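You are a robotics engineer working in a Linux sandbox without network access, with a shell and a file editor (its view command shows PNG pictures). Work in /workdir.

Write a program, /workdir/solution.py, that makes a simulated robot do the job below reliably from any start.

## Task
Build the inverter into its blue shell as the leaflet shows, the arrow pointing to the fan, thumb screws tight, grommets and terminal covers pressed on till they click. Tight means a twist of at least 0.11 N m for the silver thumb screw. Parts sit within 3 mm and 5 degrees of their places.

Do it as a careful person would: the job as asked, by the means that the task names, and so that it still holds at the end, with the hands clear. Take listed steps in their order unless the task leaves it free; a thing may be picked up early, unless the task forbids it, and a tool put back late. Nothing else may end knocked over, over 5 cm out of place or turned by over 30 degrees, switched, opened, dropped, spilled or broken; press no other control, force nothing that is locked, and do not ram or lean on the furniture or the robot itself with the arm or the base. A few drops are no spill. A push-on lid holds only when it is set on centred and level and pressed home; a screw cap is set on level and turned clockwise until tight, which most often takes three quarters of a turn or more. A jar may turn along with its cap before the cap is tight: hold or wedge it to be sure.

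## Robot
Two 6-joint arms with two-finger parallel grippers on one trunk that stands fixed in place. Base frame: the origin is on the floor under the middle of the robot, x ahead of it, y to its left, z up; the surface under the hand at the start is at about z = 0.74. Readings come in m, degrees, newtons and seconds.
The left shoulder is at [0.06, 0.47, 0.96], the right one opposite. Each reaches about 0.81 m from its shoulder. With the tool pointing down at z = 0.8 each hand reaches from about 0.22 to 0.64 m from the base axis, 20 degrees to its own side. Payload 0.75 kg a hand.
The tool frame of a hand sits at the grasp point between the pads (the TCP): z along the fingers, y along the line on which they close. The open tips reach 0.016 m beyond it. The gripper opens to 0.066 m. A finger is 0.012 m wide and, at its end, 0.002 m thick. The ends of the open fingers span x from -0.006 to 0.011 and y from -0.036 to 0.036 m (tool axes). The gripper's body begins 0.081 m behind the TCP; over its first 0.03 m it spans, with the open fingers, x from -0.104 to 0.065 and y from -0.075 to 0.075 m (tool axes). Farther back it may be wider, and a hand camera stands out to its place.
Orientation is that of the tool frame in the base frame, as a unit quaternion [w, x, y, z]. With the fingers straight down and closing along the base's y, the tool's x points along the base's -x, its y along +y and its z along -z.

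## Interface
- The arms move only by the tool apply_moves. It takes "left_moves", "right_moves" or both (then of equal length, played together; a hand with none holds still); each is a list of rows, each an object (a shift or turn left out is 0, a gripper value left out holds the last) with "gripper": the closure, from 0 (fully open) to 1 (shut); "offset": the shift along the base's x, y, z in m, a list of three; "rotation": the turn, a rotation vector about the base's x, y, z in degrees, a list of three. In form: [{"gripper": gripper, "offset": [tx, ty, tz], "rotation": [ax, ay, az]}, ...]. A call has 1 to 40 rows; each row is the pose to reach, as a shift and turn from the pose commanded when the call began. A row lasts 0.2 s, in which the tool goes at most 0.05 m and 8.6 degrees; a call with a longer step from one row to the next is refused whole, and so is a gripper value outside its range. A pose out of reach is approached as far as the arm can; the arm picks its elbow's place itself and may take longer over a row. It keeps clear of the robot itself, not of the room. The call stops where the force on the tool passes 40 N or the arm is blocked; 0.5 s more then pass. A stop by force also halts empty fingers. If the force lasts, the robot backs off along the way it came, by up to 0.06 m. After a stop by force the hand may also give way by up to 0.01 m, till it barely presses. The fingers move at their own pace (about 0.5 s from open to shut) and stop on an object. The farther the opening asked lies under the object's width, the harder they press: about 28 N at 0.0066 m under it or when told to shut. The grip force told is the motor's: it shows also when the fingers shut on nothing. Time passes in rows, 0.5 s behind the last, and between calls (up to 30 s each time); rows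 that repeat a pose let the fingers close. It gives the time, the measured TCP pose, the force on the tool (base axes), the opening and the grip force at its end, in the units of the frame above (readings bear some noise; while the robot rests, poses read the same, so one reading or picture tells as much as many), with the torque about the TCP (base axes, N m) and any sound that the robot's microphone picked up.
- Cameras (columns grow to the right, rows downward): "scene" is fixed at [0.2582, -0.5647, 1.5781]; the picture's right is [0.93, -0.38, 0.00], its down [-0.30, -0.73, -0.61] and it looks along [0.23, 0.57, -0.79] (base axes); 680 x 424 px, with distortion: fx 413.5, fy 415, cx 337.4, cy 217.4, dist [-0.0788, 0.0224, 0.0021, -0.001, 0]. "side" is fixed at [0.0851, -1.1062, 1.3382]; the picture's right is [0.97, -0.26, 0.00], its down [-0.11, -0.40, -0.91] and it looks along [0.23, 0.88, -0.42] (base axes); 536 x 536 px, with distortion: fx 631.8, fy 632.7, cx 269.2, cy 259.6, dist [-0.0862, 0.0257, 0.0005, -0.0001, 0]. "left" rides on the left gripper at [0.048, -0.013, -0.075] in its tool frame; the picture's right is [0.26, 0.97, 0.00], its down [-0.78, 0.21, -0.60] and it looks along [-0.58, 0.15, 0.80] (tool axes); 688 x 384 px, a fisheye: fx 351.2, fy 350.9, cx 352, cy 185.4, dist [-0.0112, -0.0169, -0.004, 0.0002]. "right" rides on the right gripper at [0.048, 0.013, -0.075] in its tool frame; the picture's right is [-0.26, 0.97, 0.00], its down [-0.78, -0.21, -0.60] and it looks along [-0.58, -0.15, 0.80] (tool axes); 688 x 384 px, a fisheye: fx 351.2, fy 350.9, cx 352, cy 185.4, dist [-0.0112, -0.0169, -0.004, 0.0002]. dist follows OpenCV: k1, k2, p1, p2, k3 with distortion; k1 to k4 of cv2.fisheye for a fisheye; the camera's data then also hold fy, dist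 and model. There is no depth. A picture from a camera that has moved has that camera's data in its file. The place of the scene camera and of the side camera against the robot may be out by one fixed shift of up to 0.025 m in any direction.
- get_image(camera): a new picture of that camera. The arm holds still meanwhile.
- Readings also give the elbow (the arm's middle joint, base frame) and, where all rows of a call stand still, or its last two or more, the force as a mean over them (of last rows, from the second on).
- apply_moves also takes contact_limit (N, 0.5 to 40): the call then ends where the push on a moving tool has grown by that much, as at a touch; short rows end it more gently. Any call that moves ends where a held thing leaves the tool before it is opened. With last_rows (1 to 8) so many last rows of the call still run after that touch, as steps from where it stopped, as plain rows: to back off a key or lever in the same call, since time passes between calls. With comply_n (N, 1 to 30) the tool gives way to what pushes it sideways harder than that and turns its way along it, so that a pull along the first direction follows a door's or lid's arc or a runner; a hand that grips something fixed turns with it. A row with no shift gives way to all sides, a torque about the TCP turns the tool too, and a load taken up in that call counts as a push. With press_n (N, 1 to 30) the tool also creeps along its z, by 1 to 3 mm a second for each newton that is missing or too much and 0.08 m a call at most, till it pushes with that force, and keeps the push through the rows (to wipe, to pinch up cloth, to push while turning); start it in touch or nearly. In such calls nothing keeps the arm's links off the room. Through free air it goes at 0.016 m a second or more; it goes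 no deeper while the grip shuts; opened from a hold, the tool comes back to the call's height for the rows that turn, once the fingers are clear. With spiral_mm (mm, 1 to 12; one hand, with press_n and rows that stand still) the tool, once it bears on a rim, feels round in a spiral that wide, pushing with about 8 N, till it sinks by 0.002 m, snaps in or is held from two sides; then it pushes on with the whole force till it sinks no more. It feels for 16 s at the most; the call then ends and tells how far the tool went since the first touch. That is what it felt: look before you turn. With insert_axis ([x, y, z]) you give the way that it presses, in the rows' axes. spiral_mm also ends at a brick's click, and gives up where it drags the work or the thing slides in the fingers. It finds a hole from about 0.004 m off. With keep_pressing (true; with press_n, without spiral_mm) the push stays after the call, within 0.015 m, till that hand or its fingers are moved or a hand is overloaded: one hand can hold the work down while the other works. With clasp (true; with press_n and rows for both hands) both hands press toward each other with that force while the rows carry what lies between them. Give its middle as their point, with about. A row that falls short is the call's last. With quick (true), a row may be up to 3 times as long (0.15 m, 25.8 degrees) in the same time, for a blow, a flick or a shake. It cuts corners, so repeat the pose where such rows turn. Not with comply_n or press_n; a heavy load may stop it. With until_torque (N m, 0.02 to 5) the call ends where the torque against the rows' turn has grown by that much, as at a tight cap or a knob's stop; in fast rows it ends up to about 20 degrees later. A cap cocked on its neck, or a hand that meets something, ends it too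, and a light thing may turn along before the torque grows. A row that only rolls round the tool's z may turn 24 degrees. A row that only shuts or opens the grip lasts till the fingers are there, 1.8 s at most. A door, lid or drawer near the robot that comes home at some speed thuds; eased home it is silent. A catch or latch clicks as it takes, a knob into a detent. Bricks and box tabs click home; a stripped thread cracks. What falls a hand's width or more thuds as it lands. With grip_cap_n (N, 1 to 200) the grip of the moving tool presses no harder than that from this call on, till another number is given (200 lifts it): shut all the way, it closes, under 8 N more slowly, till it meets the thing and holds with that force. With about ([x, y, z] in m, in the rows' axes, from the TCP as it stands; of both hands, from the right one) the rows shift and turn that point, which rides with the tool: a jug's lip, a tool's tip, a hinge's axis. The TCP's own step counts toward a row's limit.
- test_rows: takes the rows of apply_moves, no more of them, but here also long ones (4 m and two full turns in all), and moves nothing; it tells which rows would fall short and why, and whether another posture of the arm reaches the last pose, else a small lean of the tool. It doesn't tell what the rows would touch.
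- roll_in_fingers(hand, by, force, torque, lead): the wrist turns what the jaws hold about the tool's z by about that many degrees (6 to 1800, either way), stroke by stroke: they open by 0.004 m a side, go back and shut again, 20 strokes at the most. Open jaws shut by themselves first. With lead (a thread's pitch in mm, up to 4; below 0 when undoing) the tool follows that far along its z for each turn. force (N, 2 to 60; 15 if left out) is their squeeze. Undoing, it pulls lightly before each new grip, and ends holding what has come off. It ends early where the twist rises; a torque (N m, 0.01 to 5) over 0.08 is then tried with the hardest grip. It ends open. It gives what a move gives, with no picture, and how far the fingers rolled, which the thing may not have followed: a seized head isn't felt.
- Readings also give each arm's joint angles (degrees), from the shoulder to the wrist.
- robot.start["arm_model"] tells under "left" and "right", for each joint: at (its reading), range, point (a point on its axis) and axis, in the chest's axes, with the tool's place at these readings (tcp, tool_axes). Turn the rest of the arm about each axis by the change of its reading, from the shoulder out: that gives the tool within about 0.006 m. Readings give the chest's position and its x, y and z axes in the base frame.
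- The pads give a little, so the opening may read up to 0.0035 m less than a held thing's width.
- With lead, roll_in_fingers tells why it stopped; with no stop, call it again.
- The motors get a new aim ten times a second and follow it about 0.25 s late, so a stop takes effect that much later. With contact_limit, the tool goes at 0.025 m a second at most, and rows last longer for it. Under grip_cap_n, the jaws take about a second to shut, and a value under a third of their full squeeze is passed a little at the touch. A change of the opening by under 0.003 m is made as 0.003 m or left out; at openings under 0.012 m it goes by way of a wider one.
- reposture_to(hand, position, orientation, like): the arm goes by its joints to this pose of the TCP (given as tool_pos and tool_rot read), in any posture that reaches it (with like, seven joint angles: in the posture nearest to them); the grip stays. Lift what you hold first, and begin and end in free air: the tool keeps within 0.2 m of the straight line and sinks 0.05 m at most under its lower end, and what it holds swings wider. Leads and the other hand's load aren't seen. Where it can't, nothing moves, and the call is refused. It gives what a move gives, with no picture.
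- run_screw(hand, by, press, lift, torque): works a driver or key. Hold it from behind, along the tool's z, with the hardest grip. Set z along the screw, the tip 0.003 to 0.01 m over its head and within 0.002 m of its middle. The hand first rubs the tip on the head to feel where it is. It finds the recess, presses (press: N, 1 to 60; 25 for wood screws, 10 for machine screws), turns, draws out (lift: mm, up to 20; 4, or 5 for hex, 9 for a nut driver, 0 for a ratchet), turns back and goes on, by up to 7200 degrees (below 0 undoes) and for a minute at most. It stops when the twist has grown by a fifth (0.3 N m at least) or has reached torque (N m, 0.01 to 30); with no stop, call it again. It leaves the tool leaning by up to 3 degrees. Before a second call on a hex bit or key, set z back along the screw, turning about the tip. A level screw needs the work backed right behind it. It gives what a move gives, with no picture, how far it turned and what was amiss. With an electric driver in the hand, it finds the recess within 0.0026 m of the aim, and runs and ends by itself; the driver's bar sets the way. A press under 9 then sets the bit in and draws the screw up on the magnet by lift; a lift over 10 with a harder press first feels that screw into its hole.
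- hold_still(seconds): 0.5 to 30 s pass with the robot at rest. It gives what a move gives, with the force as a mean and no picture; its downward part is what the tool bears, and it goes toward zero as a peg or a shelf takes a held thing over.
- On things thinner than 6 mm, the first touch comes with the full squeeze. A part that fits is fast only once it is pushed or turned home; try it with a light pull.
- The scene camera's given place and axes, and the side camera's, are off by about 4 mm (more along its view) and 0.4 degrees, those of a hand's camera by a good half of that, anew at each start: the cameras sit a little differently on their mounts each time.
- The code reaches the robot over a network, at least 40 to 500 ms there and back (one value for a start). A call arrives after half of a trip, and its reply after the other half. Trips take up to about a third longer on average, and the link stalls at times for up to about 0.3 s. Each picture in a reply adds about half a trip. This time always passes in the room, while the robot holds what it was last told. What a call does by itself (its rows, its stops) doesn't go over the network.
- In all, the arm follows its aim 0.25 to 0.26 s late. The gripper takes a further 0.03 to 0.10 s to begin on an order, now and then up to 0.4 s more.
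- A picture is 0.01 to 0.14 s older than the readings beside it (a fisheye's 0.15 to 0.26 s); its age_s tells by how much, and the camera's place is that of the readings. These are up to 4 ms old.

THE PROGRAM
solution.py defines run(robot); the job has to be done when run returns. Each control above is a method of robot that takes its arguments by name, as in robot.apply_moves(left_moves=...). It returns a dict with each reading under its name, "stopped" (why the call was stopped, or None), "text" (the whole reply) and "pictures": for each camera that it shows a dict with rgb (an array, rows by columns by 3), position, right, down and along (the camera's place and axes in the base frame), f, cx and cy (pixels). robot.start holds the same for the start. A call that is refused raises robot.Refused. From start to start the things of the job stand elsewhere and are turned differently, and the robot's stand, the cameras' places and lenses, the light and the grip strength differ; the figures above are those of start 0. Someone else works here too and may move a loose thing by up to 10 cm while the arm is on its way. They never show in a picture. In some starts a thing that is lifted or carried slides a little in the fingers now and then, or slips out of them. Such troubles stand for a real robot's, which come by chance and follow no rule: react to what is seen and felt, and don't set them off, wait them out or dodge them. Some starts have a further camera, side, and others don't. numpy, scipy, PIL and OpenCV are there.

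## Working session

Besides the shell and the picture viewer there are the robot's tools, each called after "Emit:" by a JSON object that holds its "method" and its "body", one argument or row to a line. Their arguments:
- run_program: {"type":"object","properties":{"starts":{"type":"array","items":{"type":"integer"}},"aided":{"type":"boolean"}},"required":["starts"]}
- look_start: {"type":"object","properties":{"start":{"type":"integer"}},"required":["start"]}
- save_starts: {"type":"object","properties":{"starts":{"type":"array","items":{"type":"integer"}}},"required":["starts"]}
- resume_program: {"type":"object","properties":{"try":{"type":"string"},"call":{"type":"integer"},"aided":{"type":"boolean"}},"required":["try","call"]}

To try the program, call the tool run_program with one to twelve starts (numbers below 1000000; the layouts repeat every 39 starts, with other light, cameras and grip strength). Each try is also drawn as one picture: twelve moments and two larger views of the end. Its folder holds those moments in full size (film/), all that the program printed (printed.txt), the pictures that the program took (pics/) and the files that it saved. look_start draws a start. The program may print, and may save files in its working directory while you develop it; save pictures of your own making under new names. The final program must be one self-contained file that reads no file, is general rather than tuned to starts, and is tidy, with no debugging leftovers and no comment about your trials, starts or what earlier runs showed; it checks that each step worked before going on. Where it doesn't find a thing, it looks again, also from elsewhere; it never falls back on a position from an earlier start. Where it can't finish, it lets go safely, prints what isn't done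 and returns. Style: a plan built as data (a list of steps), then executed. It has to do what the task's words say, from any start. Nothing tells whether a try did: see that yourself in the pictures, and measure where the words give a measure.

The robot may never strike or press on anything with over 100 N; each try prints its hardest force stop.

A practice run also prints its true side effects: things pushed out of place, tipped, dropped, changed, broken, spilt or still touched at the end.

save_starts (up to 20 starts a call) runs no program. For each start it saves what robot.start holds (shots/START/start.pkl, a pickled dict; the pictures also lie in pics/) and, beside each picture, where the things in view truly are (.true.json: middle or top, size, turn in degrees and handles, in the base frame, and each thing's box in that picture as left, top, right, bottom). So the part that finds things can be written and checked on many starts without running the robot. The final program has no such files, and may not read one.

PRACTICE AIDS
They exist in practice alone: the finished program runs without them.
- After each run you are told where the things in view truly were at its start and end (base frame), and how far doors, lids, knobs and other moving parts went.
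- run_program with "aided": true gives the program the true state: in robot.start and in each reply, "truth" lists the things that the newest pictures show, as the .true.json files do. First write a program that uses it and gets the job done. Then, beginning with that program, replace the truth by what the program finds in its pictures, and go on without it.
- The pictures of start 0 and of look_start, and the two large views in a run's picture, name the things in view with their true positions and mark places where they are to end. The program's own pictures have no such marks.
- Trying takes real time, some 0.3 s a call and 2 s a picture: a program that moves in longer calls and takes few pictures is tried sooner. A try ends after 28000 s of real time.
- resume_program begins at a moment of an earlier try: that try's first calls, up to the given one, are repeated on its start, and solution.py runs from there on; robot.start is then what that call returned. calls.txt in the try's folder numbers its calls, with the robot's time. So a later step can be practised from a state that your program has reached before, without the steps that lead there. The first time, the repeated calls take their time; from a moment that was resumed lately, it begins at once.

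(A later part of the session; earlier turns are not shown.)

```bash
cd /workdir; cat src/e_parts.py src/g_world.py src/p_plan.py src/q_run.py
```

```text
# ---------------------------------------------------------------- the hand (tool frame, mm)

FINGER_TRAVEL = 66.0


def finger(side, gap, drawn=True):
    corners = [(9, 0, 16), (-0.9, 0, 16), (9, 1.8, 16), (-0.9, 1.8, 16),
               (20, 4.9, -40), (-19.7, 4.9, -40), (21.6, 21, -40), (-5, 21, -40)]
    return Solid([(x, side * (gap / 2 + y), z) for x, y, z in corners], "black", crease=179, drawn=drawn)


def knuckle(side, gap):
    y = side * (gap / 2 + np.array([6.0, 25.0]))
    root = [(x, side * (gap / 2 + b), z) for x, b, z in
            [(20, 4.9, -38), (-19.5, 4.7, -38), (21.6, 20.6, -38), (-5, 21, -38),
             (23, 6, -55), (-26, 6, -55), (23, 27, -55), (-8, 27, -55),
             (24, 7, -81), (-26, 8, -81), (24, 33, -81), (-8, 33, -81)]]
    return [Solid(root, "black", drawn=False),
            lathe((23, 0, -54), [(y[0], 8.5), (y[1], 9.8)], "black", axis=1, sides=12, drawn=False)]


@cache
def fingers(gap):
    """The two fingers at an opening in mm."""
    return Shape([finger(1, gap), finger(-1, gap)] + knuckle(1, gap) + knuckle(-1, gap), 1.0)


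HAND_BODY = Shape([box((-35, 35), (-80, 80), (-115, -76), "black"), box((25, 70), (-30, 30), (-105, -65), "black"),
                   box((-110, -30), (-30, 30), (-145, -88), "black"), box((-48, 48), (-45, 45), (-245, -115), "black")], 5.0)
HAND_BULK = np.array([(-0.11, 0, -0.116, 1), (0.05, 0, -0.085, 1), (0, 0.06, -0.095, 1), (0, -0.06, -0.095, 1), (0, 0, -0.22, 1)]).T
DECK = Shape([box((-100, 189), (-700, 700), (768, 830), "black")]
             + [lathe((60, y, 0), [(830, 110), (905, 110), (1000, 70)], "black", sides=8) for y in (470, -470)], 10.0)


# ---------------------------------------------------------------- the parts (own frames, mm)

CORNERS = list(itertools.product((1, -1), repeat=2))


def lower_shell():
    """Origin under the middle; the arrow lies on the flange at -y and points to -x."""
    solids = [box((-118, 118), (-46, 46), (0, 2), "blue"), box((-48.1, 8.3), (-68.1, -51.8), (8.5, 8.6), "yellow")]
    for a in (1, -1):
        solids += [box((-118, 118), (a * 43, a * 46), (0, 29.6), "blue"), box((-95, 95), (a * 46, a * 72), (0, 8.5), "blue"),
                   box((-85, 85), (a * 36.2, a * 43), (0, 4.9), "blue"), box((a * 85, a * 87.7), (-43, 43), (0, 10.1), "blue")]
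    for a, b in CORNERS:
        solids += [lathe((a * 101, b * 37.5, 0), [(2, 4.27), (58.8, 4.27)], "any", sides=12),
                   lathe((a * 101, b * 37.5, 0), [(58.8, 4.27), (59, 4.27)], "brass", sides=12),
                   lathe((a * 101, b * 37.5, 0), [(59, 2.0), (59.1, 2.0)], "any", sides=12),
                   lathe((a * 70, b * 61, 0), [(8.5, 4.0), (8.6, 4.0)], "any", sides=12),
                   box((a * 115.5, a * 118), (b * 39.9, b * 43), (0, 29.6), "blue"),
                   box((a * 107.7, a * 110.3), (b * 39.9, b * 43), (0, 29.6), "blue")]
    return Shape(solids, 2.0)


def upper_shell():
    solids = [box((-118, 118), (-46, 46), (28.9, 30.9), "blue")]
    solids += [box((-118, 118), (a * 43, a * 46), (0, 28.9), "blue") for a in (1, -1)]
    solids += [box((-73, 73), (y - 0.8, y + 0.8), (30.9, 42), "blue") for y in (-20, -12, -4, 4, 12, 20)]
    solids += [lathe((a * 101, b * 37.5, 0), [(30.9, 2.6), (31, 2.6)], "any", sides=12) for a, b in CORNERS]
    return Shape(solids, 2.0)


def fan_end():
    """Origin in the middle of the plate's lower edge; +y is inward, the red terminal at +x."""
    solids = [box((-42.5, 42.5), (-1, 1), (0, 55), "black"), box((-19.4, 19.4), (1, 14.4), (5, 42.3), "black"),
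              lathe((0, 0, 22), [(-2.2, 18), (-1, 18)], "any", axis=1, sides=12, drawn=False)]
    for x, paint in ((27.1, "red"), (-27.1, "black")):
        solids += [lathe((x, 0, 42), [(-1, 7.1), (-22.5, 6.8), (-24, 5.3)], paint, axis=1, sides=16, crease=60),
                   lathe((x, 0, 42), [(1, 4.3), (8.8, 4.3)], "brass", axis=1, sides=8, crease=60)]
    return Shape(solids, 1.5)


def outlet_end():
    """Origin in the middle of the plate's lower edge; +y is inward."""
    return Shape([box((-42.5, 42.5), (-1, 1), (0, 55), "black"), box((-33.1, 20.1), (-5.5, -1), (2.7, 49.1), "black"),
                  box((-30.8, -9.4), (1, 18.6), (5.3, 45.9), "black"), box((-3.7, 17.6), (1, 18.6), (5.3, 45.9), "black"),
                  box((22.6, 30), (-4.4, -1), (28.5, 45.4), "red"), box((22.1, 30.5), (1, 5.9), (28.5, 45.4), "black")], 1.5)


def circuit_board():
    """Origin on the bench under the middle; the heat sink is at -x, +y."""
    solids = [box((-84, 84), (-41.1, 41.1), (1.5, 3.1), "green"), box((-54.9, 10.9), (18.85, 40.8), (27.3, 47.5), "white"),
              box((-54.9, 10.9), (18.85, 22), (3.1, 27.3), "white", drawn=False),
              box((-44.4, -0.7), (-10.3, 4), (47.1, 47.4), "yellow"), box((-44.1, -1), (-10.3, 4), (3.1, 47.1), "black", drawn=False),
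              box((-44.4, -44.1), (-10.3, 4), (7, 47.4), "yellow"), box((-1, -0.7), (-10.3, 4), (7, 47.4), "yellow"),
              box((-35.4, -9.7), (-17.3, 12), (10, 39.4), "any", drawn=False), box((16, 74), (-41, -36), (3.1, 22), "any", drawn=False),
              lathe((74.5, -15.7, 21.9), [(-7.4, 14.2), (-3.4, 18.2), (3.4, 18.2), (7.4, 14.2)], "copper", axis=0, sides=14, crease=90),
              box((55.7, 78.9), (5, 13.8), (3.1, 23.4), "red")]
    for x, y, radius, top in ((4, -31.1, 7, 38.3), (-66.3, -17.5, 5.7, 29.5), (-66.3, -0.2, 5.7, 29.5)):
        solids += [lathe((x, y, 0), [(3.1, radius + 0.6), (top - 0.1, radius + 0.6)], "black", sides=12, drawn=False),
                   lathe((x, y, 0), [(top - 0.1, radius), (top, radius)], "white", sides=12)]
    return Shape(solids, 2.0)


def liner():
    return Shape([box((-83.5, 83.5), (-34, 34), (0, 1), "pale")]
                 + [box((-83.5, 83.5), (a * 33.2, a * 34), (1, 4), "pale") for a in (1, -1)], 2.0)


def pad():
    return Shape([box((-30, 30), (-10, 10), (-1.5, 1.5), "pink")], 1.5)


def grommet():
    """Origin in the middle of the head, the peg along -z. So it is with the screw and the covers."""
    return Shape([lathe((0, 0, 0), [(-4.3, 7.5), (4.3, 7.5)], "black"), lathe((0, 0, 0), [(-12.7, 3.6), (-4.3, 3.6)], "black", sides=12),
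                  lathe((0, 0, 0), [(4.3, 3.05), (4.5, 3.05)], "brass", sides=16)], 1.0)


def screw():
    return Shape([lathe((0, 0, 0), [(-4.5, 7.4), (4.5, 7.4)], "silver"), lathe((0, 0, 0), [(-7.5, 3.5), (-4.5, 3.5)], "silver", sides=12),
                  lathe((0, 0, 0), [(-17.5, 1.5), (-7.5, 1.5)], "silver", sides=12)], 0.7)


def cover(paint):
    return Shape([lathe((0, 0, 0), [(-9.5, 9.4), (9.5, 9.4)], paint)], 1.0)


# ---------------------------------------------------------------- what else is on the bench

def strip():
    """The wooden strip along x, with four small holes and four large ones."""
    return Shape([box((-136, 136), (-13, 13), (0, 14), "wood")]
                 + [lathe((x, 0, 0), [(14, r), (14.1, r)], "any", sides=12) for x, r in STRIP_HOLES], 3.0)


STRIP_HOLES = [(x, 4.5 if x > 0 else 2.5) for x in range(-119, 120, 34)]


def rack():
    """The rack in which the two ends stand, along x, at y = 37.5 and -37.5."""
    return Shape([box((-48, 48), (-67, 67), (0, 3), "wood")]
                 + [box((a * 40.5, a * 46), (b * 32.5, b * 42.5), (3, 16), "wood") for a, b in CORNERS], 3.0)


def stand():
    """The stand of the liner (at y = -35) and the pad (at y = 50)."""
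    return Shape([box((-50, 50), (-70, 70), (0, 3), "wood"), box((-44, 44), (-55, -15), (3, 15), "wood", drawn=False)]
                 + [box((a * 12, a * 20), (44, 56), (3, 16), "wood") for a in (1, -1)], 3.0)


def leaflet():
    """The room that the leaflet takes up. Origin in the middle of its foot; it leans back towards +x."""
    return Shape([Solid([(x, y, z) for x, z in ((-10, 0), (140, 270), (200, 0)) for y in (-232, 232)], "any")], 8.0)


# ---------------------------------------------------------------- how things may rest and be held

Rest = namedtuple("Rest", "T lying turns rise lean")  # turns: yaws worth trying; rise, lean: doubt in mm, degrees
Grasp = namedtuple("Grasp", "T width opening cost weight", defaults=[0])  # T: the tool's pose on the part; width (0: unknown), opening in mm
PINCH = np.array([4, 0, 16]) * MM  # the middle of the fingertips' ends, in the tool frame
TILTS = (0, 15, -15, 30, -30)


@dataclass(eq=False)
class Kind:
    """A sort of thing. It is put down in its first rest; a match counts from the score `sure`, a fit from the cover `least`.

    It looks the same from `sides` sides about its z, and with `faces` = 2 also upside down.
    `marks` (some places, their half width, their paint) tell one end from the other where the outline does not.
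    `face` is all that can be trusted of a shiny thing seen end on, whose sides mirror what is round it.
    `fallen` are further rests, into which it gets only once it has been handled.
    """
    name: str
    shape: Shape
    rests: list
    sure: float
    grasps: list = ()
    count: int = 1
    sides: int = 1
    faces: int = 1
    marks: tuple = None
    pokes: list = ()
    least: float = 0.4
    face: Face = None
    fallen: tuple = ()

    @property
    def small(self):
        return self.shape.radius < 0.02

    @property
    def rise(self):
        """How far it is lifted straight up before it may go another way."""
        return 0.014 if self.small else 0.028

    @cached_property
    def rough_grasps(self):
        """Grasps across a round thing that lies on its side, in any direction. They are only good for putting it elsewhere."""
        grasps = []
        for angle, aside in itertools.product(range(0, 360, 15), (0, 3, -3)):
            closing, across = turn(Z, angle)[:3, :2].T
            centre = 0 if abs(closing[1]) < 0.75 else -self.shape.middle[2] / MM
            grasps += pinches(centre * Y + aside * across, (closing,), 0, 5, (0, 25, -25, 42, -42, 55, -55),
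                              self.shape.radius * 1.7 / MM + abs(centre) + 2, abs(aside) / 6, True)
        return [g._replace(T=turn(X, -90) @ g.T) for g in grasps]

    def alike(self, T, lying=False):
        """The poses in which it looks as it does in T. A round thing that lies is held by its level diameter only."""
        return np.vstack([spins(T @ turn(X, 180 * k), 2 if lying and self.small else self.sides) for k in range(self.faces)])


def resting(tip, height, turns, rise=0.3, lean=0.15):
    return Rest(shift(z=height * MM) @ turn(X, tip), 30 < tip < 150, turns, rise, lean)


def pinches(point, closings, width, depth, tilts=TILTS, spare=12, cost=0.0, shallow=False):
    """Grasps of a spot `width` mm across, at tilts about the closing line, the fingertips `depth` mm past the spot.

    With `shallow`, no corner of a tilted fingertip goes deeper than that.
    """
    grasps = []
    for y, tilt in itertools.product(closings, tilts):
        past = (depth - 5 * abs(np.sin(np.radians(tilt)))) / np.cos(np.radians(tilt)) if shallow else depth
        T = pose(np.array(point) * MM, np.c_[np.cross(y, -Z), y, -Z]) @ turn(Y, tilt) @ pose(past * MM * Z - PINCH)
        grasps.append(Grasp(T, width, min(width + spare, FINGER_TRAVEL), cost))
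    return grasps


def lifting(weight, grasps):
    """Grasps that have to bear a weight (kg) which counts."""
    return [g._replace(weight=weight) for g in grasps]


def pokes(top, tilts):
    """Poses in which the shut fingertips bear on the middle of a round part's end, `top` mm up its z."""
    ways = [turn(X, 180) @ turn(axis, tilt) for tilt in tilts for axis in (X, Y) if (axis is Y or 0 < tilt <= 60)]
    return [Grasp(shift(z=top * MM) @ R @ pose(np.sign(R[2, :3].round(3)) * (5, 1.8, 0) * MM - PINCH), 0, 0, 0) for R in ways]


def plate_pinches(y, width, height):
    return [g for tilt in range(-40, 41, 10) for g in pinches((0, y, height), (Y, -Y), width, 0, (tilt,), 14, (tilt / 40) ** 4)]


def wall_pinches(x, y, cost):
    return pinches((x, y, 29.6), (Y, -Y), 3, 17, cost=cost)


TWIRL = Grasp(turn(X, 180) @ shift(-0.0013, 0, -0.0108), 14.8, 28, 0)  # a thumb screw from above, on the axis of the wrist
LOWER = Kind("lower shell", lower_shell(), [resting(0, 0, 44)], 0.35,
             lifting(0.27, wall_pinches(0, 44.5, 0) + wall_pinches(0, -44.5, 0) + wall_pinches(-27, -44.5, 0.3) + wall_pinches(36, 44.5, 0.5)),
             marks=([(-20, -60, 8.6)], 14, "yellow"))
UPPER = Kind("upper shell", upper_shell(), [resting(0, 0, 44)], 0.35, lifting(0.1, pinches((0, 0, 42), (Y,), 41.6, 8, spare=14)), sides=2)
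BOARD = Kind("circuit board", circuit_board(), [resting(0, 0, 36)], 0.1,
             lifting(0.2, pinches((-22.5, -3.2, 47.4), (X, -X), 43.7, 17)), least=0.25)
LINER = Kind("liner", liner(), [resting(0, 0, 36, 6, 0.5), resting(0, 16, 36, 6, 0.5)], 0.4,
             [g for x in (0, -30, 30) for tilt in (0, 15, -15)
              for g in pinches((x, 33.6, 4), (Y, -Y), 0.8, 3.5, (tilt,), 11, abs(x) / 60 + abs(tilt) / 10, True)], sides=2)
PAD = Kind("thermal pad", pad(),
           [resting(0, 1.5, 24, 3, 6), resting(0, 17.5, 24, 2, 3), resting(45, 11, 24, 3, 12), resting(80, 13, 24, 3, 12)], 0.25,
           pinches((0, 0, 1.5), (Y,), 20, 3.4, shallow=True)
           + pinches((0, 0, 0), (X,), 60, 1.2, TILTS + (45, -45), cost=1.0, shallow=True)
           + pinches((0, 0, 0), (X,), 60, 2, (60, -60, 75, -75, 90, -90), cost=2.0), sides=2, faces=2)
FAN = Kind("fan end", fan_end(), [resting(0, 3, 24, 1, 2)], 0.35, plate_pinches(6.1, 16.6, 30), least=0.3)
OUTLET = Kind("outlet end", outlet_end(), [resting(0, 3, 24, 1, 2)], 0.3, plate_pinches(6.55, 24.1, 32), least=0.3,
              fallen=(resting(-16.8, 0.3, 24, 0.5, 2),))
GROMMET = Kind("grommet", grommet(), [resting(0, 12.7, 1, 2.5, 1), resting(80, 7.5, 16, 1.5, 15)], 0.3,
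               pinches((0, 0, 0), (X,), 15, 3, TILTS + (45, -45, 60, -60, 80, -80, 110, -110, 135, -135), 10), count=4, sides=24,
               pokes=pokes(4.3, (0, 20, -20, 35, -35)), fallen=(resting(180, 4.3, 1),))
SCREW = Kind("thumb screw", screw(), [resting(90, 7.4, 24, 0.3, 1), resting(0, 21, 1, 0.7, 4), resting(90, 21.4, 24, 0.5, 5)], 0.42,
             pinches((0, 0, 0), (X,), 14.8, 3, (20, 35, -35, 45, -45, 55, -55, 70, -70, 90, -90, 110, -110, 125, -125, 140, -140), 10)
             + pinches((0, 0, 0), (X,), 14.8, 3, (0,), 10, cost=0.8),
             count=4, sides=24, least=0.3, face=Face(7.15, 4.5))
RED_COVER, BLACK_COVER = (Kind(paint + " cover", cover(paint), [resting(0, 9.5, 1), resting(90, 9.4, 12)], 0.4,
                               pinches((0, 0, 1), (X,), 18.8, 3, (0, 20, -20, 35, -35, 45, -45, 50, -50, 55, -55, 80, -80)), sides=24,
                               pokes=pokes(9.5, (20, -20, 40, -40, 60, -60)), face=Face(9.3, 9.5))
                          for paint in ("red", "black"))
STRIP = Kind("strip", strip(), [resting(0, 0, 72)], 0.3, marks=([(x, 0, 14) for x, _ in STRIP_HOLES[:4]], 5, "wood"))
RACK = Kind("rack", rack(), [resting(0, 0, 36)], 0.1)
STAND = Kind("stand", stand(), [resting(0, 0, 36)], 0.1)


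# ---------------------------------------------------------------- what is known of where things are

class Belief:
    """The joint covariance of the errors of all frames (an extended Kalman filter)."""

    def __init__(self):
        self.frames, self.P = [], np.zeros((0, 0))

    def learn(self, slope, before, change, after):
        """Take in that a twist with this slope and the covariance `before` was found to be `change`, within `after`."""
        gain = self.P @ slope.T @ np.linalg.inv(before)
        self.P = self.P - gain @ (before - after) @ gain.T
        self.P = (self.P + self.P.T) / 2
        for frame, step in zip(self.frames, (gain @ change).reshape(-1, 6)):
            frame.correct(step)


class Frame:
    """An uncertain pose `T` in a parent frame, or in the base frame. Its error is a twist in its own axes."""

    def __init__(self, belief, parent, T, spread):
        self.belief, self.parent, self.T = belief, parent, T
        self.slot = slice(len(belief.P), len(belief.P) + 6)
        belief.frames.append(self)
        belief.P = block_diag(belief.P, spread)

    @property
    def pose(self):
        return self.parent.pose @ self.T if self.parent else self.T

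    def slope(self, against=None):
        """How the errors of all frames show in this one's pose, or in its pose against another frame."""
        H = adjoint(inv(self.T)) @ self.parent.slope() if self.parent else np.zeros((6, len(self.belief.P)))
        H[:, self.slot] += np.eye(6)
        return H - adjoint(inv(self.pose) @ against.pose) @ against.slope() if against else H

    def spread(self, against=None):
        H = self.slope(against)
        return H @ self.belief.P @ H.T

    def correct(self, step):
        self.T = self.T @ untwist(step)

    def loosen(self, spread, kept=1.0):
        """Let the frame have moved by `spread`, keeping only a share of its earlier error."""
        P = self.belief.P
        P[self.slot] *= kept
        P[:, self.slot] *= kept
        P[self.slot, self.slot] += spread

    def put(self, parent, T, spread):
        self.parent, self.T = parent, T
        self.loosen(spread, 0.0)

    def attach(self, parent):
        """From now on ride with another frame."""
        A = np.eye(len(self.belief.P))
        A[self.slot] = self.slope(parent)
        self.belief.P = A @ self.belief.P @ A.T
        self.T = inv(parent.pose) @ self.pose if parent else self.pose
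        self.parent = parent


class Joints(Frame):
    """The tool's pose by the joints' readings `q`, each of which is off by an unknown `offset`."""

    def __init__(self, belief, chain, q):
        super().__init__(belief, None, None, np.diag(np.array([1.0, 0.5, 0.7, 2.5, 1.2, 2.5]) ** 2))
        self.chain, self.q, self.offset = chain, q, np.zeros(6)

    @property
    def pose(self):
        return self.chain.forward(self.q + self.offset)

    def slope(self, against=None):
        H = np.zeros((6, len(self.belief.P)))
        H[:, self.slot] = adjoint(pose(R=self.pose[:3, :3].T)) @ self.chain.jacobian(self.q + self.offset)
        return H

    def correct(self, step):
        self.offset = self.offset + step


class Thing(Frame):
    """`rest` tells how a thing lies while it is loose, `seat` where in the case it has been built in.

    `berth` is where it was last let go; `haunts` are places where it was.
    """

    def __init__(self, belief, kind):
        super().__init__(belief, None, shift(z=-1), doubt(0, 0))
        self.kind, self.shape, self.name = kind, kind.shape, kind.name
        self.rest = self.seat = self.berth = None
        self.haunts, self.facing = [], np.zeros(3)
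        self.watched = True

    @property
    def lost(self):
        return self.rest is None and self.parent is None

    @property
    def middle(self):
        return apply(self.pose, self.shape.middle)

    def leeway(self, mm, degrees):
        """A covariance in the thing's own axes from spreads along and about the base's axes."""
        spread = carried(pose(R=self.pose[:3, :3].T), doubt(mm, degrees))
        if self.kind.small:
            spread[5], spread[:, 5] = 0, 0
        return spread

    def play(self):
        """How far a touch may have shifted the thing."""
        if self.parent:
            return doubt([0.5, 0.5, 1.5], [2, 2, 0]) if self.kind.small else doubt([1.5, 1.5, 0.7], [1.2, 0.7, 1])
        return self.leeway([6, 6, self.rest.rise / 2], [self.rest.lean / 2, self.rest.lean / 2, 10 if self.kind.small else 3])

    def lie(self, T, rest, mm, degrees):
        """Take the thing to rest about here, give or take a shift on the bench and a turn about the vertical."""
        self.parent, self.T, self.rest = None, T, rest
        self.loosen(self.leeway([mm, mm, rest.rise], [rest.lean, rest.lean, degrees]), 0.0)

    def lose(self):
        self.haunts, self.facing, self.rest, self.seat = self.haunts + [self.middle], self.pose[:3, 0], None, None
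        self.put(None, shift(z=-1), doubt(0, 0))

    def respin(self, S):
        """Turn the thing's frame by a turn under which it looks the same."""
        P, A = self.belief.P, adjoint(inv(S))
        P[self.slot] = A @ P[self.slot]
        P[:, self.slot] = P[:, self.slot] @ A.T
        self.T = self.T @ S


def measure(view, frame, shape, hidden_by=(), least=0.4, floor=doubt(0.15, 0.12), jolt=None):
    """Fit a shape where its frame is believed to be, and learn from the fit if that is a good one.

    `jolt` is a covariance by which the frame may have moved unnoticed. Returns the fit, and whether it was believed.
    """
    view.T = view.frame.pose
    guess, slope = frame.pose, frame.slope(view.frame)
    spread = slope @ frame.belief.P @ slope.T + floor
    points, depth = shape.corners[::max(1, len(shape.corners) // 24)], 0
    if isinstance(shape, Face):  # a rim's size is not seen well enough to tell how far away it is
        ray = np.r_[unit(apply(inv(guess), view.T[:3, 3]) - shape.middle), 0, 0, 0]
        depth = np.outer(ray, ray) * 0.005 ** 2
        spread = spread + depth

    def fit_within(spread):
        sway = np.sqrt([np.trace(carried(shift(*-p), spread - depth)[:3, :3]) for p in points])
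        pixels = np.median(sway * view.f[0] / np.linalg.norm(apply(guess, points) - view.T[:3, 3], axis=1))
        return fit_shape(view, shape, guess, spread, [r for r in (40, 28, 20, 14, 10) if r < 2.5 * pixels] + [6, 4, 2, 2], hidden_by)

    def surprise(fit):
        change = twist(inv(guess) @ fit.T)
        return change @ np.linalg.solve(spread, change)

    fit = fit_within(spread)
    if jolt is not None and (fit.cover < 0.85 or surprise(fit) > 14):
        other = fit_within(spread + jolt)
        if other.cover > max(least, fit.cover + (-0.03 if surprise(fit) > 14 else 0.08)) and other.seen > 0.7 * fit.seen:
            frame.loosen(jolt)
            fit, spread = other, spread + jolt
    believed = fit.cover >= least and fit.seen >= 12 and surprise(fit) < 30
    if believed:
        frame.belief.learn(slope, spread, twist(inv(guess) @ fit.T), fit.spread)
        view.T = view.frame.pose
    return fit, believed


# ---------------------------------------------------------------- the job

@dataclass(eq=False)
class Step:
    """Fill each of the `seats` (poses in the lower shell's frame) with a part of a kind.

    `put` gets the held part into its seat; `secure` makes it fast and checks it.
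    `host` is the part that it fits to; `slants` limits the grasp's tilt; it `hides` a part that may have strayed meanwhile;
    `finish` is a grasp that has to be within reach in the seat afterwards. Just before the step, the case may be `light` enough
    to be lifted; `unsteady` is the cost of moving it then, for what lies loose on it.
    """
    text: str
    kind: Kind
    seats: list
    entry: Entry
    put: callable
    secure: callable
    host: Kind = LOWER
    slants: tuple = (-90, 90)
    hides: Kind = None
    finish: Grasp = None
    light: bool = False
    unsteady: float = 0

    @cached_property
    def fitting(self):
        """For each seat: the part's poses in it and the grasps that have room there, with the cost of their crowding."""
        ways = {id(seat): [(at, k, crowding(grasp, roomy(self.kind, at), built_before(self.kind), self.kind.rise * at[:3, 2]))
                           for at in self.kind.alike(seat)[:self.kind.sides:1 + self.kind.small] for k, grasp in enumerate(self.kind.grasps)
                           if self.slants[0] <= slant(grasp) <= self.slants[1] and (at @ grasp.T)[2, 2] < -0.35] for seat in self.seats}
        return {key: [way for way in found if np.isfinite(way[2])] for key, found in ways.items()}


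BOARD_SEAT = shift(z=0.0068)
FAN_SEAT, OUTLET_SEAT = shift(-0.1124, 0, 0.003) @ turn(Z, -90), shift(0.1124, 0, 0.003) @ turn(Z, 90)
END_ENTRY = Entry((0.0266,), 0.04, np.eye(4), (0.35, 0.7, 1.2, 1.5, 0.6, 0.8))
SCREW_ENTRY = Entry((0.0087,), 0.02, shift(z=-0.0175), (0.3, 0.3, 1.2, 1.5, 1.5, 9), ((1, 0.8), (1.5, 1.1), (2, 1.5)),
                    hole=Face(2.6, -7.6, hole=True), depth=0.004, give=0)
COVER_ENTRY = Entry((0.0155,), 0.025, shift(z=-0.0095), (0.4, 0.4, 1.2, 1.5, 1.5, 9), depth=0.008, level=True)
PLAN = [
    Step("press the grommets into the flanges", GROMMET, [shift(a * 0.07, b * 0.061, 0.0128) for a, b in CORNERS],
         Entry((0.0084,), 0.03, shift(z=-0.0127), (0.5, 0.5, 1.2, 2, 2, 9), depth=0.005), push_on, press_home,
         slants=(-30, 30), light=True),
    Step("lay the liner in the lower shell", LINER, [shift(z=0.003)],
         Entry((0.008,), 0.06, np.eye(4), (0.6, 0.8, 1.2, 1.5, 1, 0.8)), lay_liner, check_liner, light=True),
    Step("set the circuit board on the liner", BOARD, [BOARD_SEAT],
         Entry((0.023, 0.003), 0.045, np.eye(4), (0.5, 0.7, 1.2, 1, 0.6, 0.5)), set_in, check_fit, light=True),
    Step("lay the thermal pad on the heat sink", PAD, [BOARD_SEAT @ shift(-0.022, 0.0298, 0.049)],
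         Entry((0.0,), 0.03, np.eye(4), (0.7, 0.6, 1.2, 2, 1.5, 1.2)), set_in, check_fit, host=BOARD),
    Step("slide the fan end in at the arrow's head", FAN, [FAN_SEAT], END_ENTRY, slide_in, check_fit, unsteady=20),
    Step("slide the outlet end in", OUTLET, [OUTLET_SEAT], END_ENTRY, slide_in, check_fit, unsteady=20),
    Step("put the upper shell on", UPPER, [UPPER_SEAT],
         Entry((0.029, 0), 0.03, np.eye(4), (0.45, 0.35, 1.2, 1, 0.5, 0.25)), set_in, true_lid, hides=PAD, unsteady=20),
    Step("screw the thumb screws tight", SCREW, [UPPER_SEAT @ shift(a * 0.101, b * 0.0375, 0.0385) for a, b in CORNERS],
         SCREW_ENTRY, stand_screw, tighten, slants=(0, 55), finish=TWIRL, unsteady=15),
] + [
    Step("press the %s on" % kind.name, kind, [FAN_SEAT @ shift(x, -0.0185, 0.042) @ turn(X, 90)], COVER_ENTRY, push_on, press_home,
         host=FAN) for kind, x in ((RED_COVER, 0.0271), (BLACK_COVER, -0.0271))
]


def put_back(cell, arm):
    """Put down the part that a hand holds at the easiest site, or else where it was taken from."""
    leg, thing = arm.leg, arm.load
    relay = Relay(cell, [thing], resting_sites(cell, [thing], at_once=True), grasps=[leg.grasp._replace(T=inv(thing.T))])
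    origin = Site(leg.pick, 0, cell.bench, RACK_ENTRY, thing.rest or thing.kind.rests[0])
    for way in itertools.chain(relay.outlets(arm), [leg._replace(site=origin, place=leg.pick)]):
        with suppress(Trouble):
            put_down(cell, anchored(way))
        if arm.load is None:
            return
    arm.drop()


def clear_away(cell):
    """Get both hands empty and out of the way, as far as that can be done."""
    for arm in cell.arms:
        with suppress(Trouble, cell.robot.Refused):
            if arm.load:
                put_back(cell, arm)
        with suppress(Trouble, cell.robot.Refused):
            arm.busy = arm.load is not None
            cell.park(arm)


def find_lost(cell, step, sought):
    """Look for all that is lost; for what the step can do without, only once."""
    for thing in cell.things:
        needed = thing.kind in (step.kind, LOWER)
        if thing.lost and thing.kind not in HOLDERS and (needed or thing not in sought) and not seek(cell, thing):
            sought.append(thing)
            if needed:
                raise Trouble("the %s is nowhere to be seen" % thing.name)


def carry_out(cell, stances, steps):
    """Do the first of the steps. After a trouble the hands are cleared and the rest of the step is planned anew."""
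    step, case, berth, troubles, sought = steps[0], cell.one(LOWER), None, 0, []
    while berth or free_seats(cell, step):
        if step.hides and loose(cell, step.hides):
            carry_out(cell, stances, [other for other in PLAN if other.kind is step.hides] + steps)
        try:
            if troubles and not case.lost:
                with suppress(Trouble):
                    locate_case(cell)
            find_lost(cell, step, sought)
            if not (berth and berth.seated()):
                if not (step.hides and cell.one(step.kind).parent is case):
                    stand_case(cell, stances, steps)
                    for thing in cell.all(step.hides):
                        review(cell, thing)
                berth = Berth(cell, fetch(cell, step))
                step.put(berth)
            step.secure(berth)
            berth = None
        except (Trouble, cell.robot.Refused) as trouble:
            troubles += 1
            if troubles > 8 + 2 * len(step.seats):
                raise
            print("Trying again to %s: %s." % (step.text, trouble))
            if isinstance(trouble, NoWay):
                stances.barred.append((step, case.pose))
            elif cell.attempt:
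                cell.attempt[0].spoilt.append(cell.attempt[1])
            clear_away(cell)
            cell.attempt = None
    for arm in cell.arms:
        arm.spoilt.clear()


def run(robot):
    cell, steps = Cell(robot), list(PLAN)
    try:
        calibrate(cell)
        survey(cell)
        stances = Stances(cell)
        while steps:
            carry_out(cell, stances, steps)
            print("Done:", steps.pop(0).text)
    except (Trouble, robot.Refused) as trouble:
        print("Giving up: %s." % trouble)
    clear_away(cell)
    for step in steps:
        print("Not done:", step.text)
```

```bash
cd /workdir; cat src/i_cell.py src/k_survey.py
```

```text
# ---------------------------------------------------------------- the robot at its bench

EASY = np.array([30, 10, 80, 0, 80, 0])
PARKED = np.array([8, -14, 121, 0, 73, 0])
JOINT_SPARE = np.array([5, 2.5, 10, 15, 5, 12])
SLIP = carried(pose(PINCH), doubt([2.5, 0.3, 2.5], [1, 8, 1]))  # how a held part may slide, in the tool frame
GAZES = np.array([turn(Z, b) @ turn(Y, 180 - s) @ turn(Z, r) for s in (8, 20, 32, 44) for b in range(0, 360, 20) for r in range(0, 360, 20)])


def hand(gap):
    return [(fingers(round(gap)), np.eye(4)), (HAND_BODY, np.eye(4))]


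def room(pieces, T, scenery, far=0.01):
    """How far the pieces (shapes and their poses in a frame at T) keep from the scenery, up to `far`."""
    for (shape, own), (other, there) in itertools.product(pieces, scenery):
        if far > -0.01:
            far = min(far, separation(shape, T @ own, other, there, max(far, 0.0)))
    return far


def headroom(pieces, T):
    """How far the pieces keep above the bench."""
    return min(apply(T @ own, shape.corners)[:, 2].min() for shape, own in pieces) - TABLE


def effort(arm, T, weight=0):
    """How much harder than at ease it is for an arm to work at each of many tool poses; infinite where it cannot.

    Far out, the shoulder is too weak to lift a `weight`. Poses like those at which work has lately been `spoilt` count as harder.
    """
    q = arm.joints_for_all(T)
    _, shoulder, elbow, twisted, pitch, roll = np.moveaxis(q, -1, 0)
    moment = (1.2 + weight) * np.linalg.norm(T[..., :2, 3] - arm.chain.shoulder[:2], axis=-1)
    moment += 3.65 * UPPER_ARM * np.sin(np.radians(shoulder + CROOK)) + 2 * FOREARM * np.sin(np.radians(shoulder + elbow))
    inside = ((q > JOINT_RANGE[0] + JOINT_SPARE) & (q < JOINT_RANGE[1] - JOINT_SPARE)).all(axis=-1)
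    over = np.maximum(0, [(shoulder - 56) / 8, (shoulder - 63) / 1.2, (58 - elbow) / 15, np.minimum((48 - elbow) / 4, 3.5),
                          (elbow - 145) / 15, (35 - pitch) / 18, (pitch - 105) / 12, (abs(twisted) - 45) / 45, (abs(roll) - 130) / 25,
                          np.sign(weight) * np.minimum((moment - 2.37) / 0.022, 5)])
    on_deck = ((T[..., 0, :] @ HAND_BULK < 0.22) & (T[..., 2, :] @ HAND_BULK < 0.885)).any(axis=-1)
    failed = sum(1.5 * np.exp(-(((T - S)[..., :2, 1:] / (0.2, 0.2, 0.02)) ** 2).sum(axis=(-1, -2))) for S in arm.spoilt)
    return np.where(inside & (T[..., 2, 2] < -0.35) & ~on_deck, (over ** 2).sum(axis=0) + failed, np.inf)


def spaced(arm, stops):
    """Joints in steps of one row along straight runs between the stops, easing off at both ends."""
    stops = np.array(stops)
    fine = np.vstack([np.linspace(a, b, 8, endpoint=False) for a, b in zip(stops, stops[1:])] + [stops[-1]])
    poses = [arm.chain.forward(q) for q in fine]
    rows = np.cumsum([0] + [max(np.divide(gap_between(a, b), (0.035, 7.0))) + 1e-6 for a, b in zip(poses, poses[1:])])
    marks = np.linspace(0, rows[-1], int(rows[-1]) + 2)[1:]
    marks = np.r_[marks[0] / 3, marks[:-1], marks[-1] - marks[0] * np.array([0.45, 0.15, 0])]
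    return list(np.array([np.interp(marks, rows, column) for column in fine.T]).T)


class Cell:
    """The arms, the things, and the ways of the hands between them."""

    def __init__(self, robot):
        self.robot, self.belief, self.things = robot, Belief(), []
        self.bench = Frame(self.belief, None, np.eye(4), doubt(0, 0))
        self.arms = [Arm(robot, side, self.belief) for side in ("left", "right")]
        self.arms[0].partner, self.arms[1].partner = self.arms[::-1]
        self.bounds, self.attempt = [], None

    def add(self, kind):
        self.things.append(Thing(self.belief, kind))
        return self.things[-1]

    def all(self, kind):
        return [t for t in self.things if t.kind is kind]

    def one(self, kind):
        return self.all(kind)[0]

    @property
    def unsure(self):
        """Whether something tall stands in an unknown place."""
        return any(thing.lost and thing.shape.high[2] > 0.04 for thing in self.things)

    def riders(self, thing):
        """A thing and all that is built into it."""
        return [thing] + [r for t in self.things if t.parent is thing for r in self.riders(t)]

    def scenery(self, without=()):
        """The shapes and poses of all that a hand may run into. What has been built in is taken to be just in its seat."""
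        things = [(t.shape, t.pose if t.seat is None else self.one(LOWER).pose @ t.seat) for t in self.things if t not in without]
        return [(shape, T) for shape, T in things if T[2, 3] > 0] + self.bounds[1:] + [(DECK, np.eye(4))]

    # ---- looking

    def observe(self, arm, *doubted, only=None):
        """Take a picture and measure the things near the hand in it. The load and the `doubted` may have shifted."""
        view = arm.take(arm.picture())
        self.measure_in(view, only or self.things, doubted)
        return view

    def measure_in(self, view, things, doubted=()):
        eye, load = view.frame.pose[:3, 3], view.arm.load
        view.fits, view.missed = {}, {}
        for thing in sorted(things, key=lambda t: (t is not load, t not in doubted, -t.shape.radius)):
            ray, size = thing.middle - eye, thing.shape.radius
            if thing.watched and norm(ray) < 0.3 + size and angle_between(ray, view.T[:3, 2]) < 60 + np.degrees(size / norm(ray)):
                jolt = carried(inv(thing.T), SLIP) if thing is load else thing.play() if thing in doubted or thing.kind is LOWER else None
                least = thing.kind.least + (0.15 if jolt is None and thing.kind.small else 0)
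                screens = self.screening(thing, eye)
                aspects = [(thing.shape, screens, least)]
                if thing.kind.face and angle_between(-ray, thing.pose[:3, 2]) < 50:
                    whole = thing is not load and (thing.kind is not SCREW or thing.rest is not None and thing.rest.lying)
                    aspects = [(thing.kind.face, screens + [(view.fingers, view.arm.tool.pose)], 0.5)] + aspects * whole
                for aspect in aspects:
                    fit, believed = measure(view, thing, *aspect, jolt=jolt)
                    if believed:
                        break
                (view.fits if believed else view.missed)[thing] = fit

    def screening(self, thing, eye):
        """The things that may stand between the eye and this one."""
        ray, screens = thing.middle - eye, []
        for other in self.things:
            to = other.middle - eye
            aside = norm(to - ray * np.clip(to @ ray / (ray @ ray), 0, 1))
            if other is not thing and other.watched and aside < other.shape.radius + thing.shape.radius:
                screens.append((other.shape, other.pose))
        return screens

    def look_at(self, target, distance, *doubted, unlike=None, arms=None):
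        """Observe a point from the easiest free place; with `unlike`, from another side than in that picture."""
        options = []
        for arm in arms or self.arms:
            eyes = pose(target) @ GAZES @ shift(z=-distance)
            T = eyes @ turn(X, -10) @ inv(arm.camera.T)
            q = arm.joints_for_all(T)
            cost = effort(arm, T) + (np.arccos(-GAZES[:, 2, 2]) / 0.44) ** 2 + (((q - arm.q) / (200, 200, 200, 90, 200, 200)) ** 2).sum(axis=1)
            cost += arm.busy * 1e3 + (self.bounds == []) * 1e3 * np.maximum(0, T[:, 0, 3] - 0.57)
            if unlike is not None:
                cost += 4 * np.maximum(0, 1 - np.linalg.norm(eyes[:, :3, 3] - unlike.T[:3, 3], axis=1) / (0.7 * distance))
            options += [(cost[k], arm, T[k]) for k in np.argsort(cost)[:150] if cost[k] < 100]
        safe = 0.07 if self.unsure else 0.035
        for _, arm, T in sorted(options, key=lambda option: option[0]):
            if headroom(hand(FINGER_TRAVEL), T) > safe and room(hand(FINGER_TRAVEL), T, self.scenery(), 0.02) > 0.015:
                self.travel(arm, T, None if arm.load else FINGER_TRAVEL)
                return self.observe(arm, *doubted)
        if distance < 0.23:
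            return self.look_at(target, distance + 0.04, *doubted, unlike=unlike, arms=arms)
        raise Blind("there is no place to look from")

    # ---- moving

    def route(self, arm, goal, lowest):
        """Joints by which the hand and its load get to a goal through free air, crossing no lower than `lowest`."""
        other = arm.partner
        scenery = self.scenery(self.riders(arm.load) if arm.load else ()) + [(shape, other.tool.pose) for shape, _ in hand(other.gap)]
        pieces = hand(arm.gap) + ([(arm.load.shape, arm.load.T)] if arm.load else [])

        def room_at(q):
            T = arm.pose_at(q)
            return room(pieces, T, scenery, min(0.02, headroom(pieces, T)))

        def raised(q, height):
            T = arm.pose_at(q)
            inward = unit((arm.chain.shoulder - T[:3, 3]) * (1, 1, 0))
            tries = (arm.joints_for(pose(height * (Z + k * inward)) @ T) for k in ((0.8, 0.4, 0) if q[2] < 55 else (0, 0.4, 0.8, -0.6)))
            return next((r for r in tries if r is not None and room_at(r) > min(0.012, room_at(q))), q)

        start, best = arm.q, (-1.0, None)
        ends = room_at(start), room_at(goal)
        tops = [arm.pose_at(q)[2, 3] for q in (start, goal)]
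        for level, via in [(z, []) for z in (0, 0.83, 0.86, 0.89, 0.93, 0.98) if z >= lowest] + [(z, [EASY]) for z in (0.9, 1.0)]:
            stops = [raised(q, level - z) if level > z + 0.01 else q for q, z in zip((start, goal), tops)]
            between = [np.r_[(start + goal)[0] / 2, q[1:3] - 15, q[3:5], (start + goal)[5] / 2] for q in via]
            path = spaced(arm, [start, stops[0]] + between + [stops[1], goal])
            worst = 1.0
            for k, q in enumerate(path[:-1]):
                need = min(0.015, ends[0] + 0.002 * k, ends[1] + 0.002 * (len(path) - 2 - k)) - MM
                worst = min(worst, room_at(q) - need)
                if worst < best[0]:
                    break
            if worst >= 0:
                return path
            best = max(best, (worst, path), key=lambda pair: pair[0])
        if best[0] < -0.008:
            raise Trouble("the %s hand has no free way" % arm.side)
        return best[1]

    def travel(self, arm, T, gap=None):
        """Take a hand to a pose, round all that is known to be in the way."""
        goal = arm.reach(T)
        if not arm.partner.busy:
            self.park(arm.partner)
        self.go(arm, goal, gap)

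    def go(self, arm, goal, gap=None):
        """Far out, the joints' friction may pass for a blow. So a stopped hand tries once more, higher up and closer in."""
        load = arm.load
        for last, lowest in enumerate((0.86 * self.unsure, 0.89)):
            arm.regain_aim()
            try:
                return arm.steer(self.route(arm, goal, lowest), gap)
            except Stopped:
                if last or arm.load is not load:
                    raise

    def park(self, arm):
        if np.abs(arm.q - PARKED)[:5].max() > 5:
            self.go(arm, np.r_[PARKED[:5], arm.q[5] / 2])


# ---------------------------------------------------------------- looking over the bench

TOUR = [(0.28, 0.46), (0.28, 0.26), (0.28, 0.06), (0.47, 0.06), (0.47, 0.26), (0.47, 0.46), (0.65, 0.4), (0.65, 0.22), (0.63, 0.04)]
HOLDERS = {RACK: FAN, STAND: LINER}
WHOLE_BENCH = (0.48, 0.0), (0.31, 0.58)


def calibrate(cell):
    """Find how each camera sits on its hand, and park the arms."""
    for arm in cell.arms:
        seen = arm.sight_fingers(cell.robot.start["pictures"][arm.side])
        arm.swing_to(PARKED)
        if not (seen or arm.sight_fingers(arm.picture())):
            raise Trouble("the %s camera does not show its fingers" % arm.side)


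def tour(cell):
    """Pictures of the whole bench, from each hand over its own half."""
    views = []
    for arm, (x, y) in itertools.product(cell.arms, TOUR):
        with suppress(Blind):
            views.append(cell.look_at((x, -y * arm.chain.sense, TABLE), 0.25, arms=[arm]))
    return views


def revisit(cell, views, things):
    """Measure things in earlier pictures, which also tells better where those were taken from."""
    present = [arm.reply for arm in cell.arms]
    for view in views:
        view.arm.read(view.reply)
        cell.measure_in(view, things)
    for arm, reply in zip(cell.arms, present):
        arm.read(reply)
    for view in views:
        view.T = view.arm.chain.forward(view.q + view.arm.joints.offset) @ view.arm.camera.T


def supports(cell, kind):
    """The large things on which a kind of thing would show if it had fallen there."""
    paint = kind.shape.paints[0]
    return [t for t in cell.things if not (t.lost or t.kind.small or paint in t.shape.paints)
            and (paint != "silver" or t.shape.paints[0] in ("blue", "wood")) or not t.watched]


def known(cell, kind, atop=False):
    """What is not to be mistaken for a kind of thing: all that has been found, but for what it may lie on, and what is round the bench."""
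    holder = STRIP if kind.small else {LINER: STAND, PAD: STAND, FAN: RACK, OUTLET: RACK}.get(kind)
    beyond = [(shape, shift(x=-0.014) @ T) for shape, T in cell.bounds[:1] if kind not in (LOWER, UPPER)]
    return cell.scenery(supports(cell, kind) if atop else cell.all(holder))[:-1] + beyond


def oriented(views, thing, T):
    """A pose or its reverse, whichever the pictures show the thing's marks for; if they do not, as it was facing before."""
    def marks(T):
        places, half, paint = thing.kind.marks
        return sum(Chart(p, half * MM, MM).share(views, paint).mean() for p in apply(T, np.array(places) * MM)) + 0.02 * T[:3, 0] @ thing.facing

    return max(spins(T, 2), key=marks) if thing.kind.marks else T


def likeliest(views, shape, rests, spot, hidden, level):
    """The match for a thing whose paint does not tell how it lies. Of each rest's match and its reverse, the edges tell the true one."""
    def cover(one):
        spread = carried(pose(R=one.T[:3, :3].T), doubt([2.5, 2.5, one.rest.rise], [one.rest.lean, one.rest.lean, 6]))
        return sum(fit_shape(view, shape, one.T, spread, (20, 14, 10, 6, 4, 2, 2)).cover for view in views) + one.score / 2

    found = list(filter(None, (match(views, shape, [rest], spot, hidden, level) for rest in rests)))
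    reverses = [one._replace(T=pose(one.T[:3, 3], turn(Z, 180)[:3, :3] @ one.T[:3, :3])) for one in found if one.rest.lying]
    return max(found + reverses, key=cover, default=None)


def inspect(cell, thing, kind, spot, level):
    """Look closely whether a lost thing lies at a spot, and how; from another side too if one picture leaves doubt."""
    views, rests, strip = [], [*kind.rests, *kind.fallen * bool(thing.haunts)], cell.one(STRIP)
    vague = thing.kind is PAD or len(rests) > len(kind.rests)
    if thing.kind is SCREW and strip.shape.depth(apply(inv(strip.pose), [np.r_[spot[:2], TABLE + 0.007]]))[0] < 0:
        rests, level = SCREW.rests[1:], 0
    with suppress(Blind):
        while len(views) < 2:
            views.append(cell.look_at(spot, 0.14 + 0.8 * kind.shape.radius, unlike=views[0] if views else None))
            found = (likeliest if vague else match)(views, kind.shape, rests, spot, known(cell, thing.kind, level > 0), level)
            if found is None or found.score < kind.sure or vague and len(views) == 1:
                continue
            thing.lie(oriented(views, thing, found.T), found.rest, 2, 10)
            if level or thing.haunts and not kind.small and thing.kind is not LOWER:
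                thing.loosen(thing.leeway([0, 0, 4], [5, 5, 0]))
            cell.measure_in(views[-1], cell.riders(thing), [thing])
            doubtful = len(views) == 1 and found.score < 0.65
            if max([fit.cover for fit in views[-1].fits.values()], default=0) > kind.least + (0.3 if doubtful else 0.1):
                return
            thing.lose()
            thing.haunts.pop()


def find(cell, views, kind, centre, half):
    """Look for the lost things of a kind in an area of some pictures, then on top of other things. Tells whether all have been found."""
    lost = [t for t in cell.all(kind) if t.lost]
    whole = replace(kind, shape=joined(cell.riders(lost[0])), rests=kind.rests[:1] if kind is SCREW else kind.rests)
    for atop in (False, True):
        below = [(t.shape, t.pose) for t in supports(cell, kind) if atop]
        for found in search(views, whole, centre, half, known(cell, kind, atop), len(lost), below) if lost else ():
            if lost and found.score > kind.sure / 2:
                inspect(cell, lost[0], whole, apply(found.T, kind.shape.middle), found.level)
                lost = [t for t in lost if t.lost]
    return not lost


def seek(cell, thing):
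    """Find a lost thing again: near where it last was, or else anywhere on the bench. Tells whether it was found."""
    views = []
    for spot in [np.r_[haunt[:2], TABLE] for haunt in thing.haunts[:-3:-1]]:
        for k in range(2):
            with suppress(Blind):
                views.append(cell.look_at(spot, 0.26, unlike=views[-1] if k and views else None))
                if find(cell, views, thing.kind, spot, 0.13):
                    return True
    return find(cell, views + tour(cell), thing.kind, *WHOLE_BENCH)


def make_out(cell, views, thing):
    """Find a large thing in some pictures; a holder, under what it holds. The red terminal tells the fan end from the other one."""
    def worth(found):
        red = Chart(apply(found.T, (0.0271, -0.013, 0.047)), 0.005, MM).share(views, "red").mean() if thing.kind is FAN else 0
        return -found.gain * max(found.score, 0) * (0.2 + red)

    held = [t.middle for t in cell.all(HOLDERS.get(thing.kind))]
    for found in sorted(search(views, thing.kind, *((held[0], 0.08) if held else WHOLE_BENCH), known(cell, thing.kind)), key=worth)[:1]:
        if found.score > thing.kind.sure:
            T = min(spins(found.T, 2), key=lambda T: apply(inv(T), held[0])[1]) if held else oriented(views, thing, found.T)
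            thing.lie(T, found.rest, 10, 5)


def survey(cell):
    """Find all things: the large ones, by which the cameras are placed, then the small ones."""
    views = tour(cell)
    for kinds in ((LOWER, UPPER, LINER), (BOARD, FAN, OUTLET, RACK, STAND, STRIP)):
        cell.bounds = find_bounds(views)
        things = [cell.add(kind) for kind in kinds]
        for thing in filter(lambda thing: thing.lost, things * 2):
            make_out(cell, views, thing)
        revisit(cell, views, things)
        for thing in things:
            if not (thing.lost or thing.kind in HOLDERS or any(thing in view.fits for view in views)):
                thing.lose()
    for thing in filter(lambda thing: thing.lost, cell.things):
        with suppress(Trouble):
            if thing.kind in HOLDERS:
                make_out(cell, views, thing)
            elif not find(cell, views, thing.kind, *WHOLE_BENCH):
                seek(cell, thing)
    for kind in (PAD, RED_COVER, BLACK_COVER, GROMMET, SCREW):
        for _ in range(kind.count):
            cell.add(kind)
        with suppress(Trouble):
            find(cell, views, kind, *WHOLE_BENCH)
```

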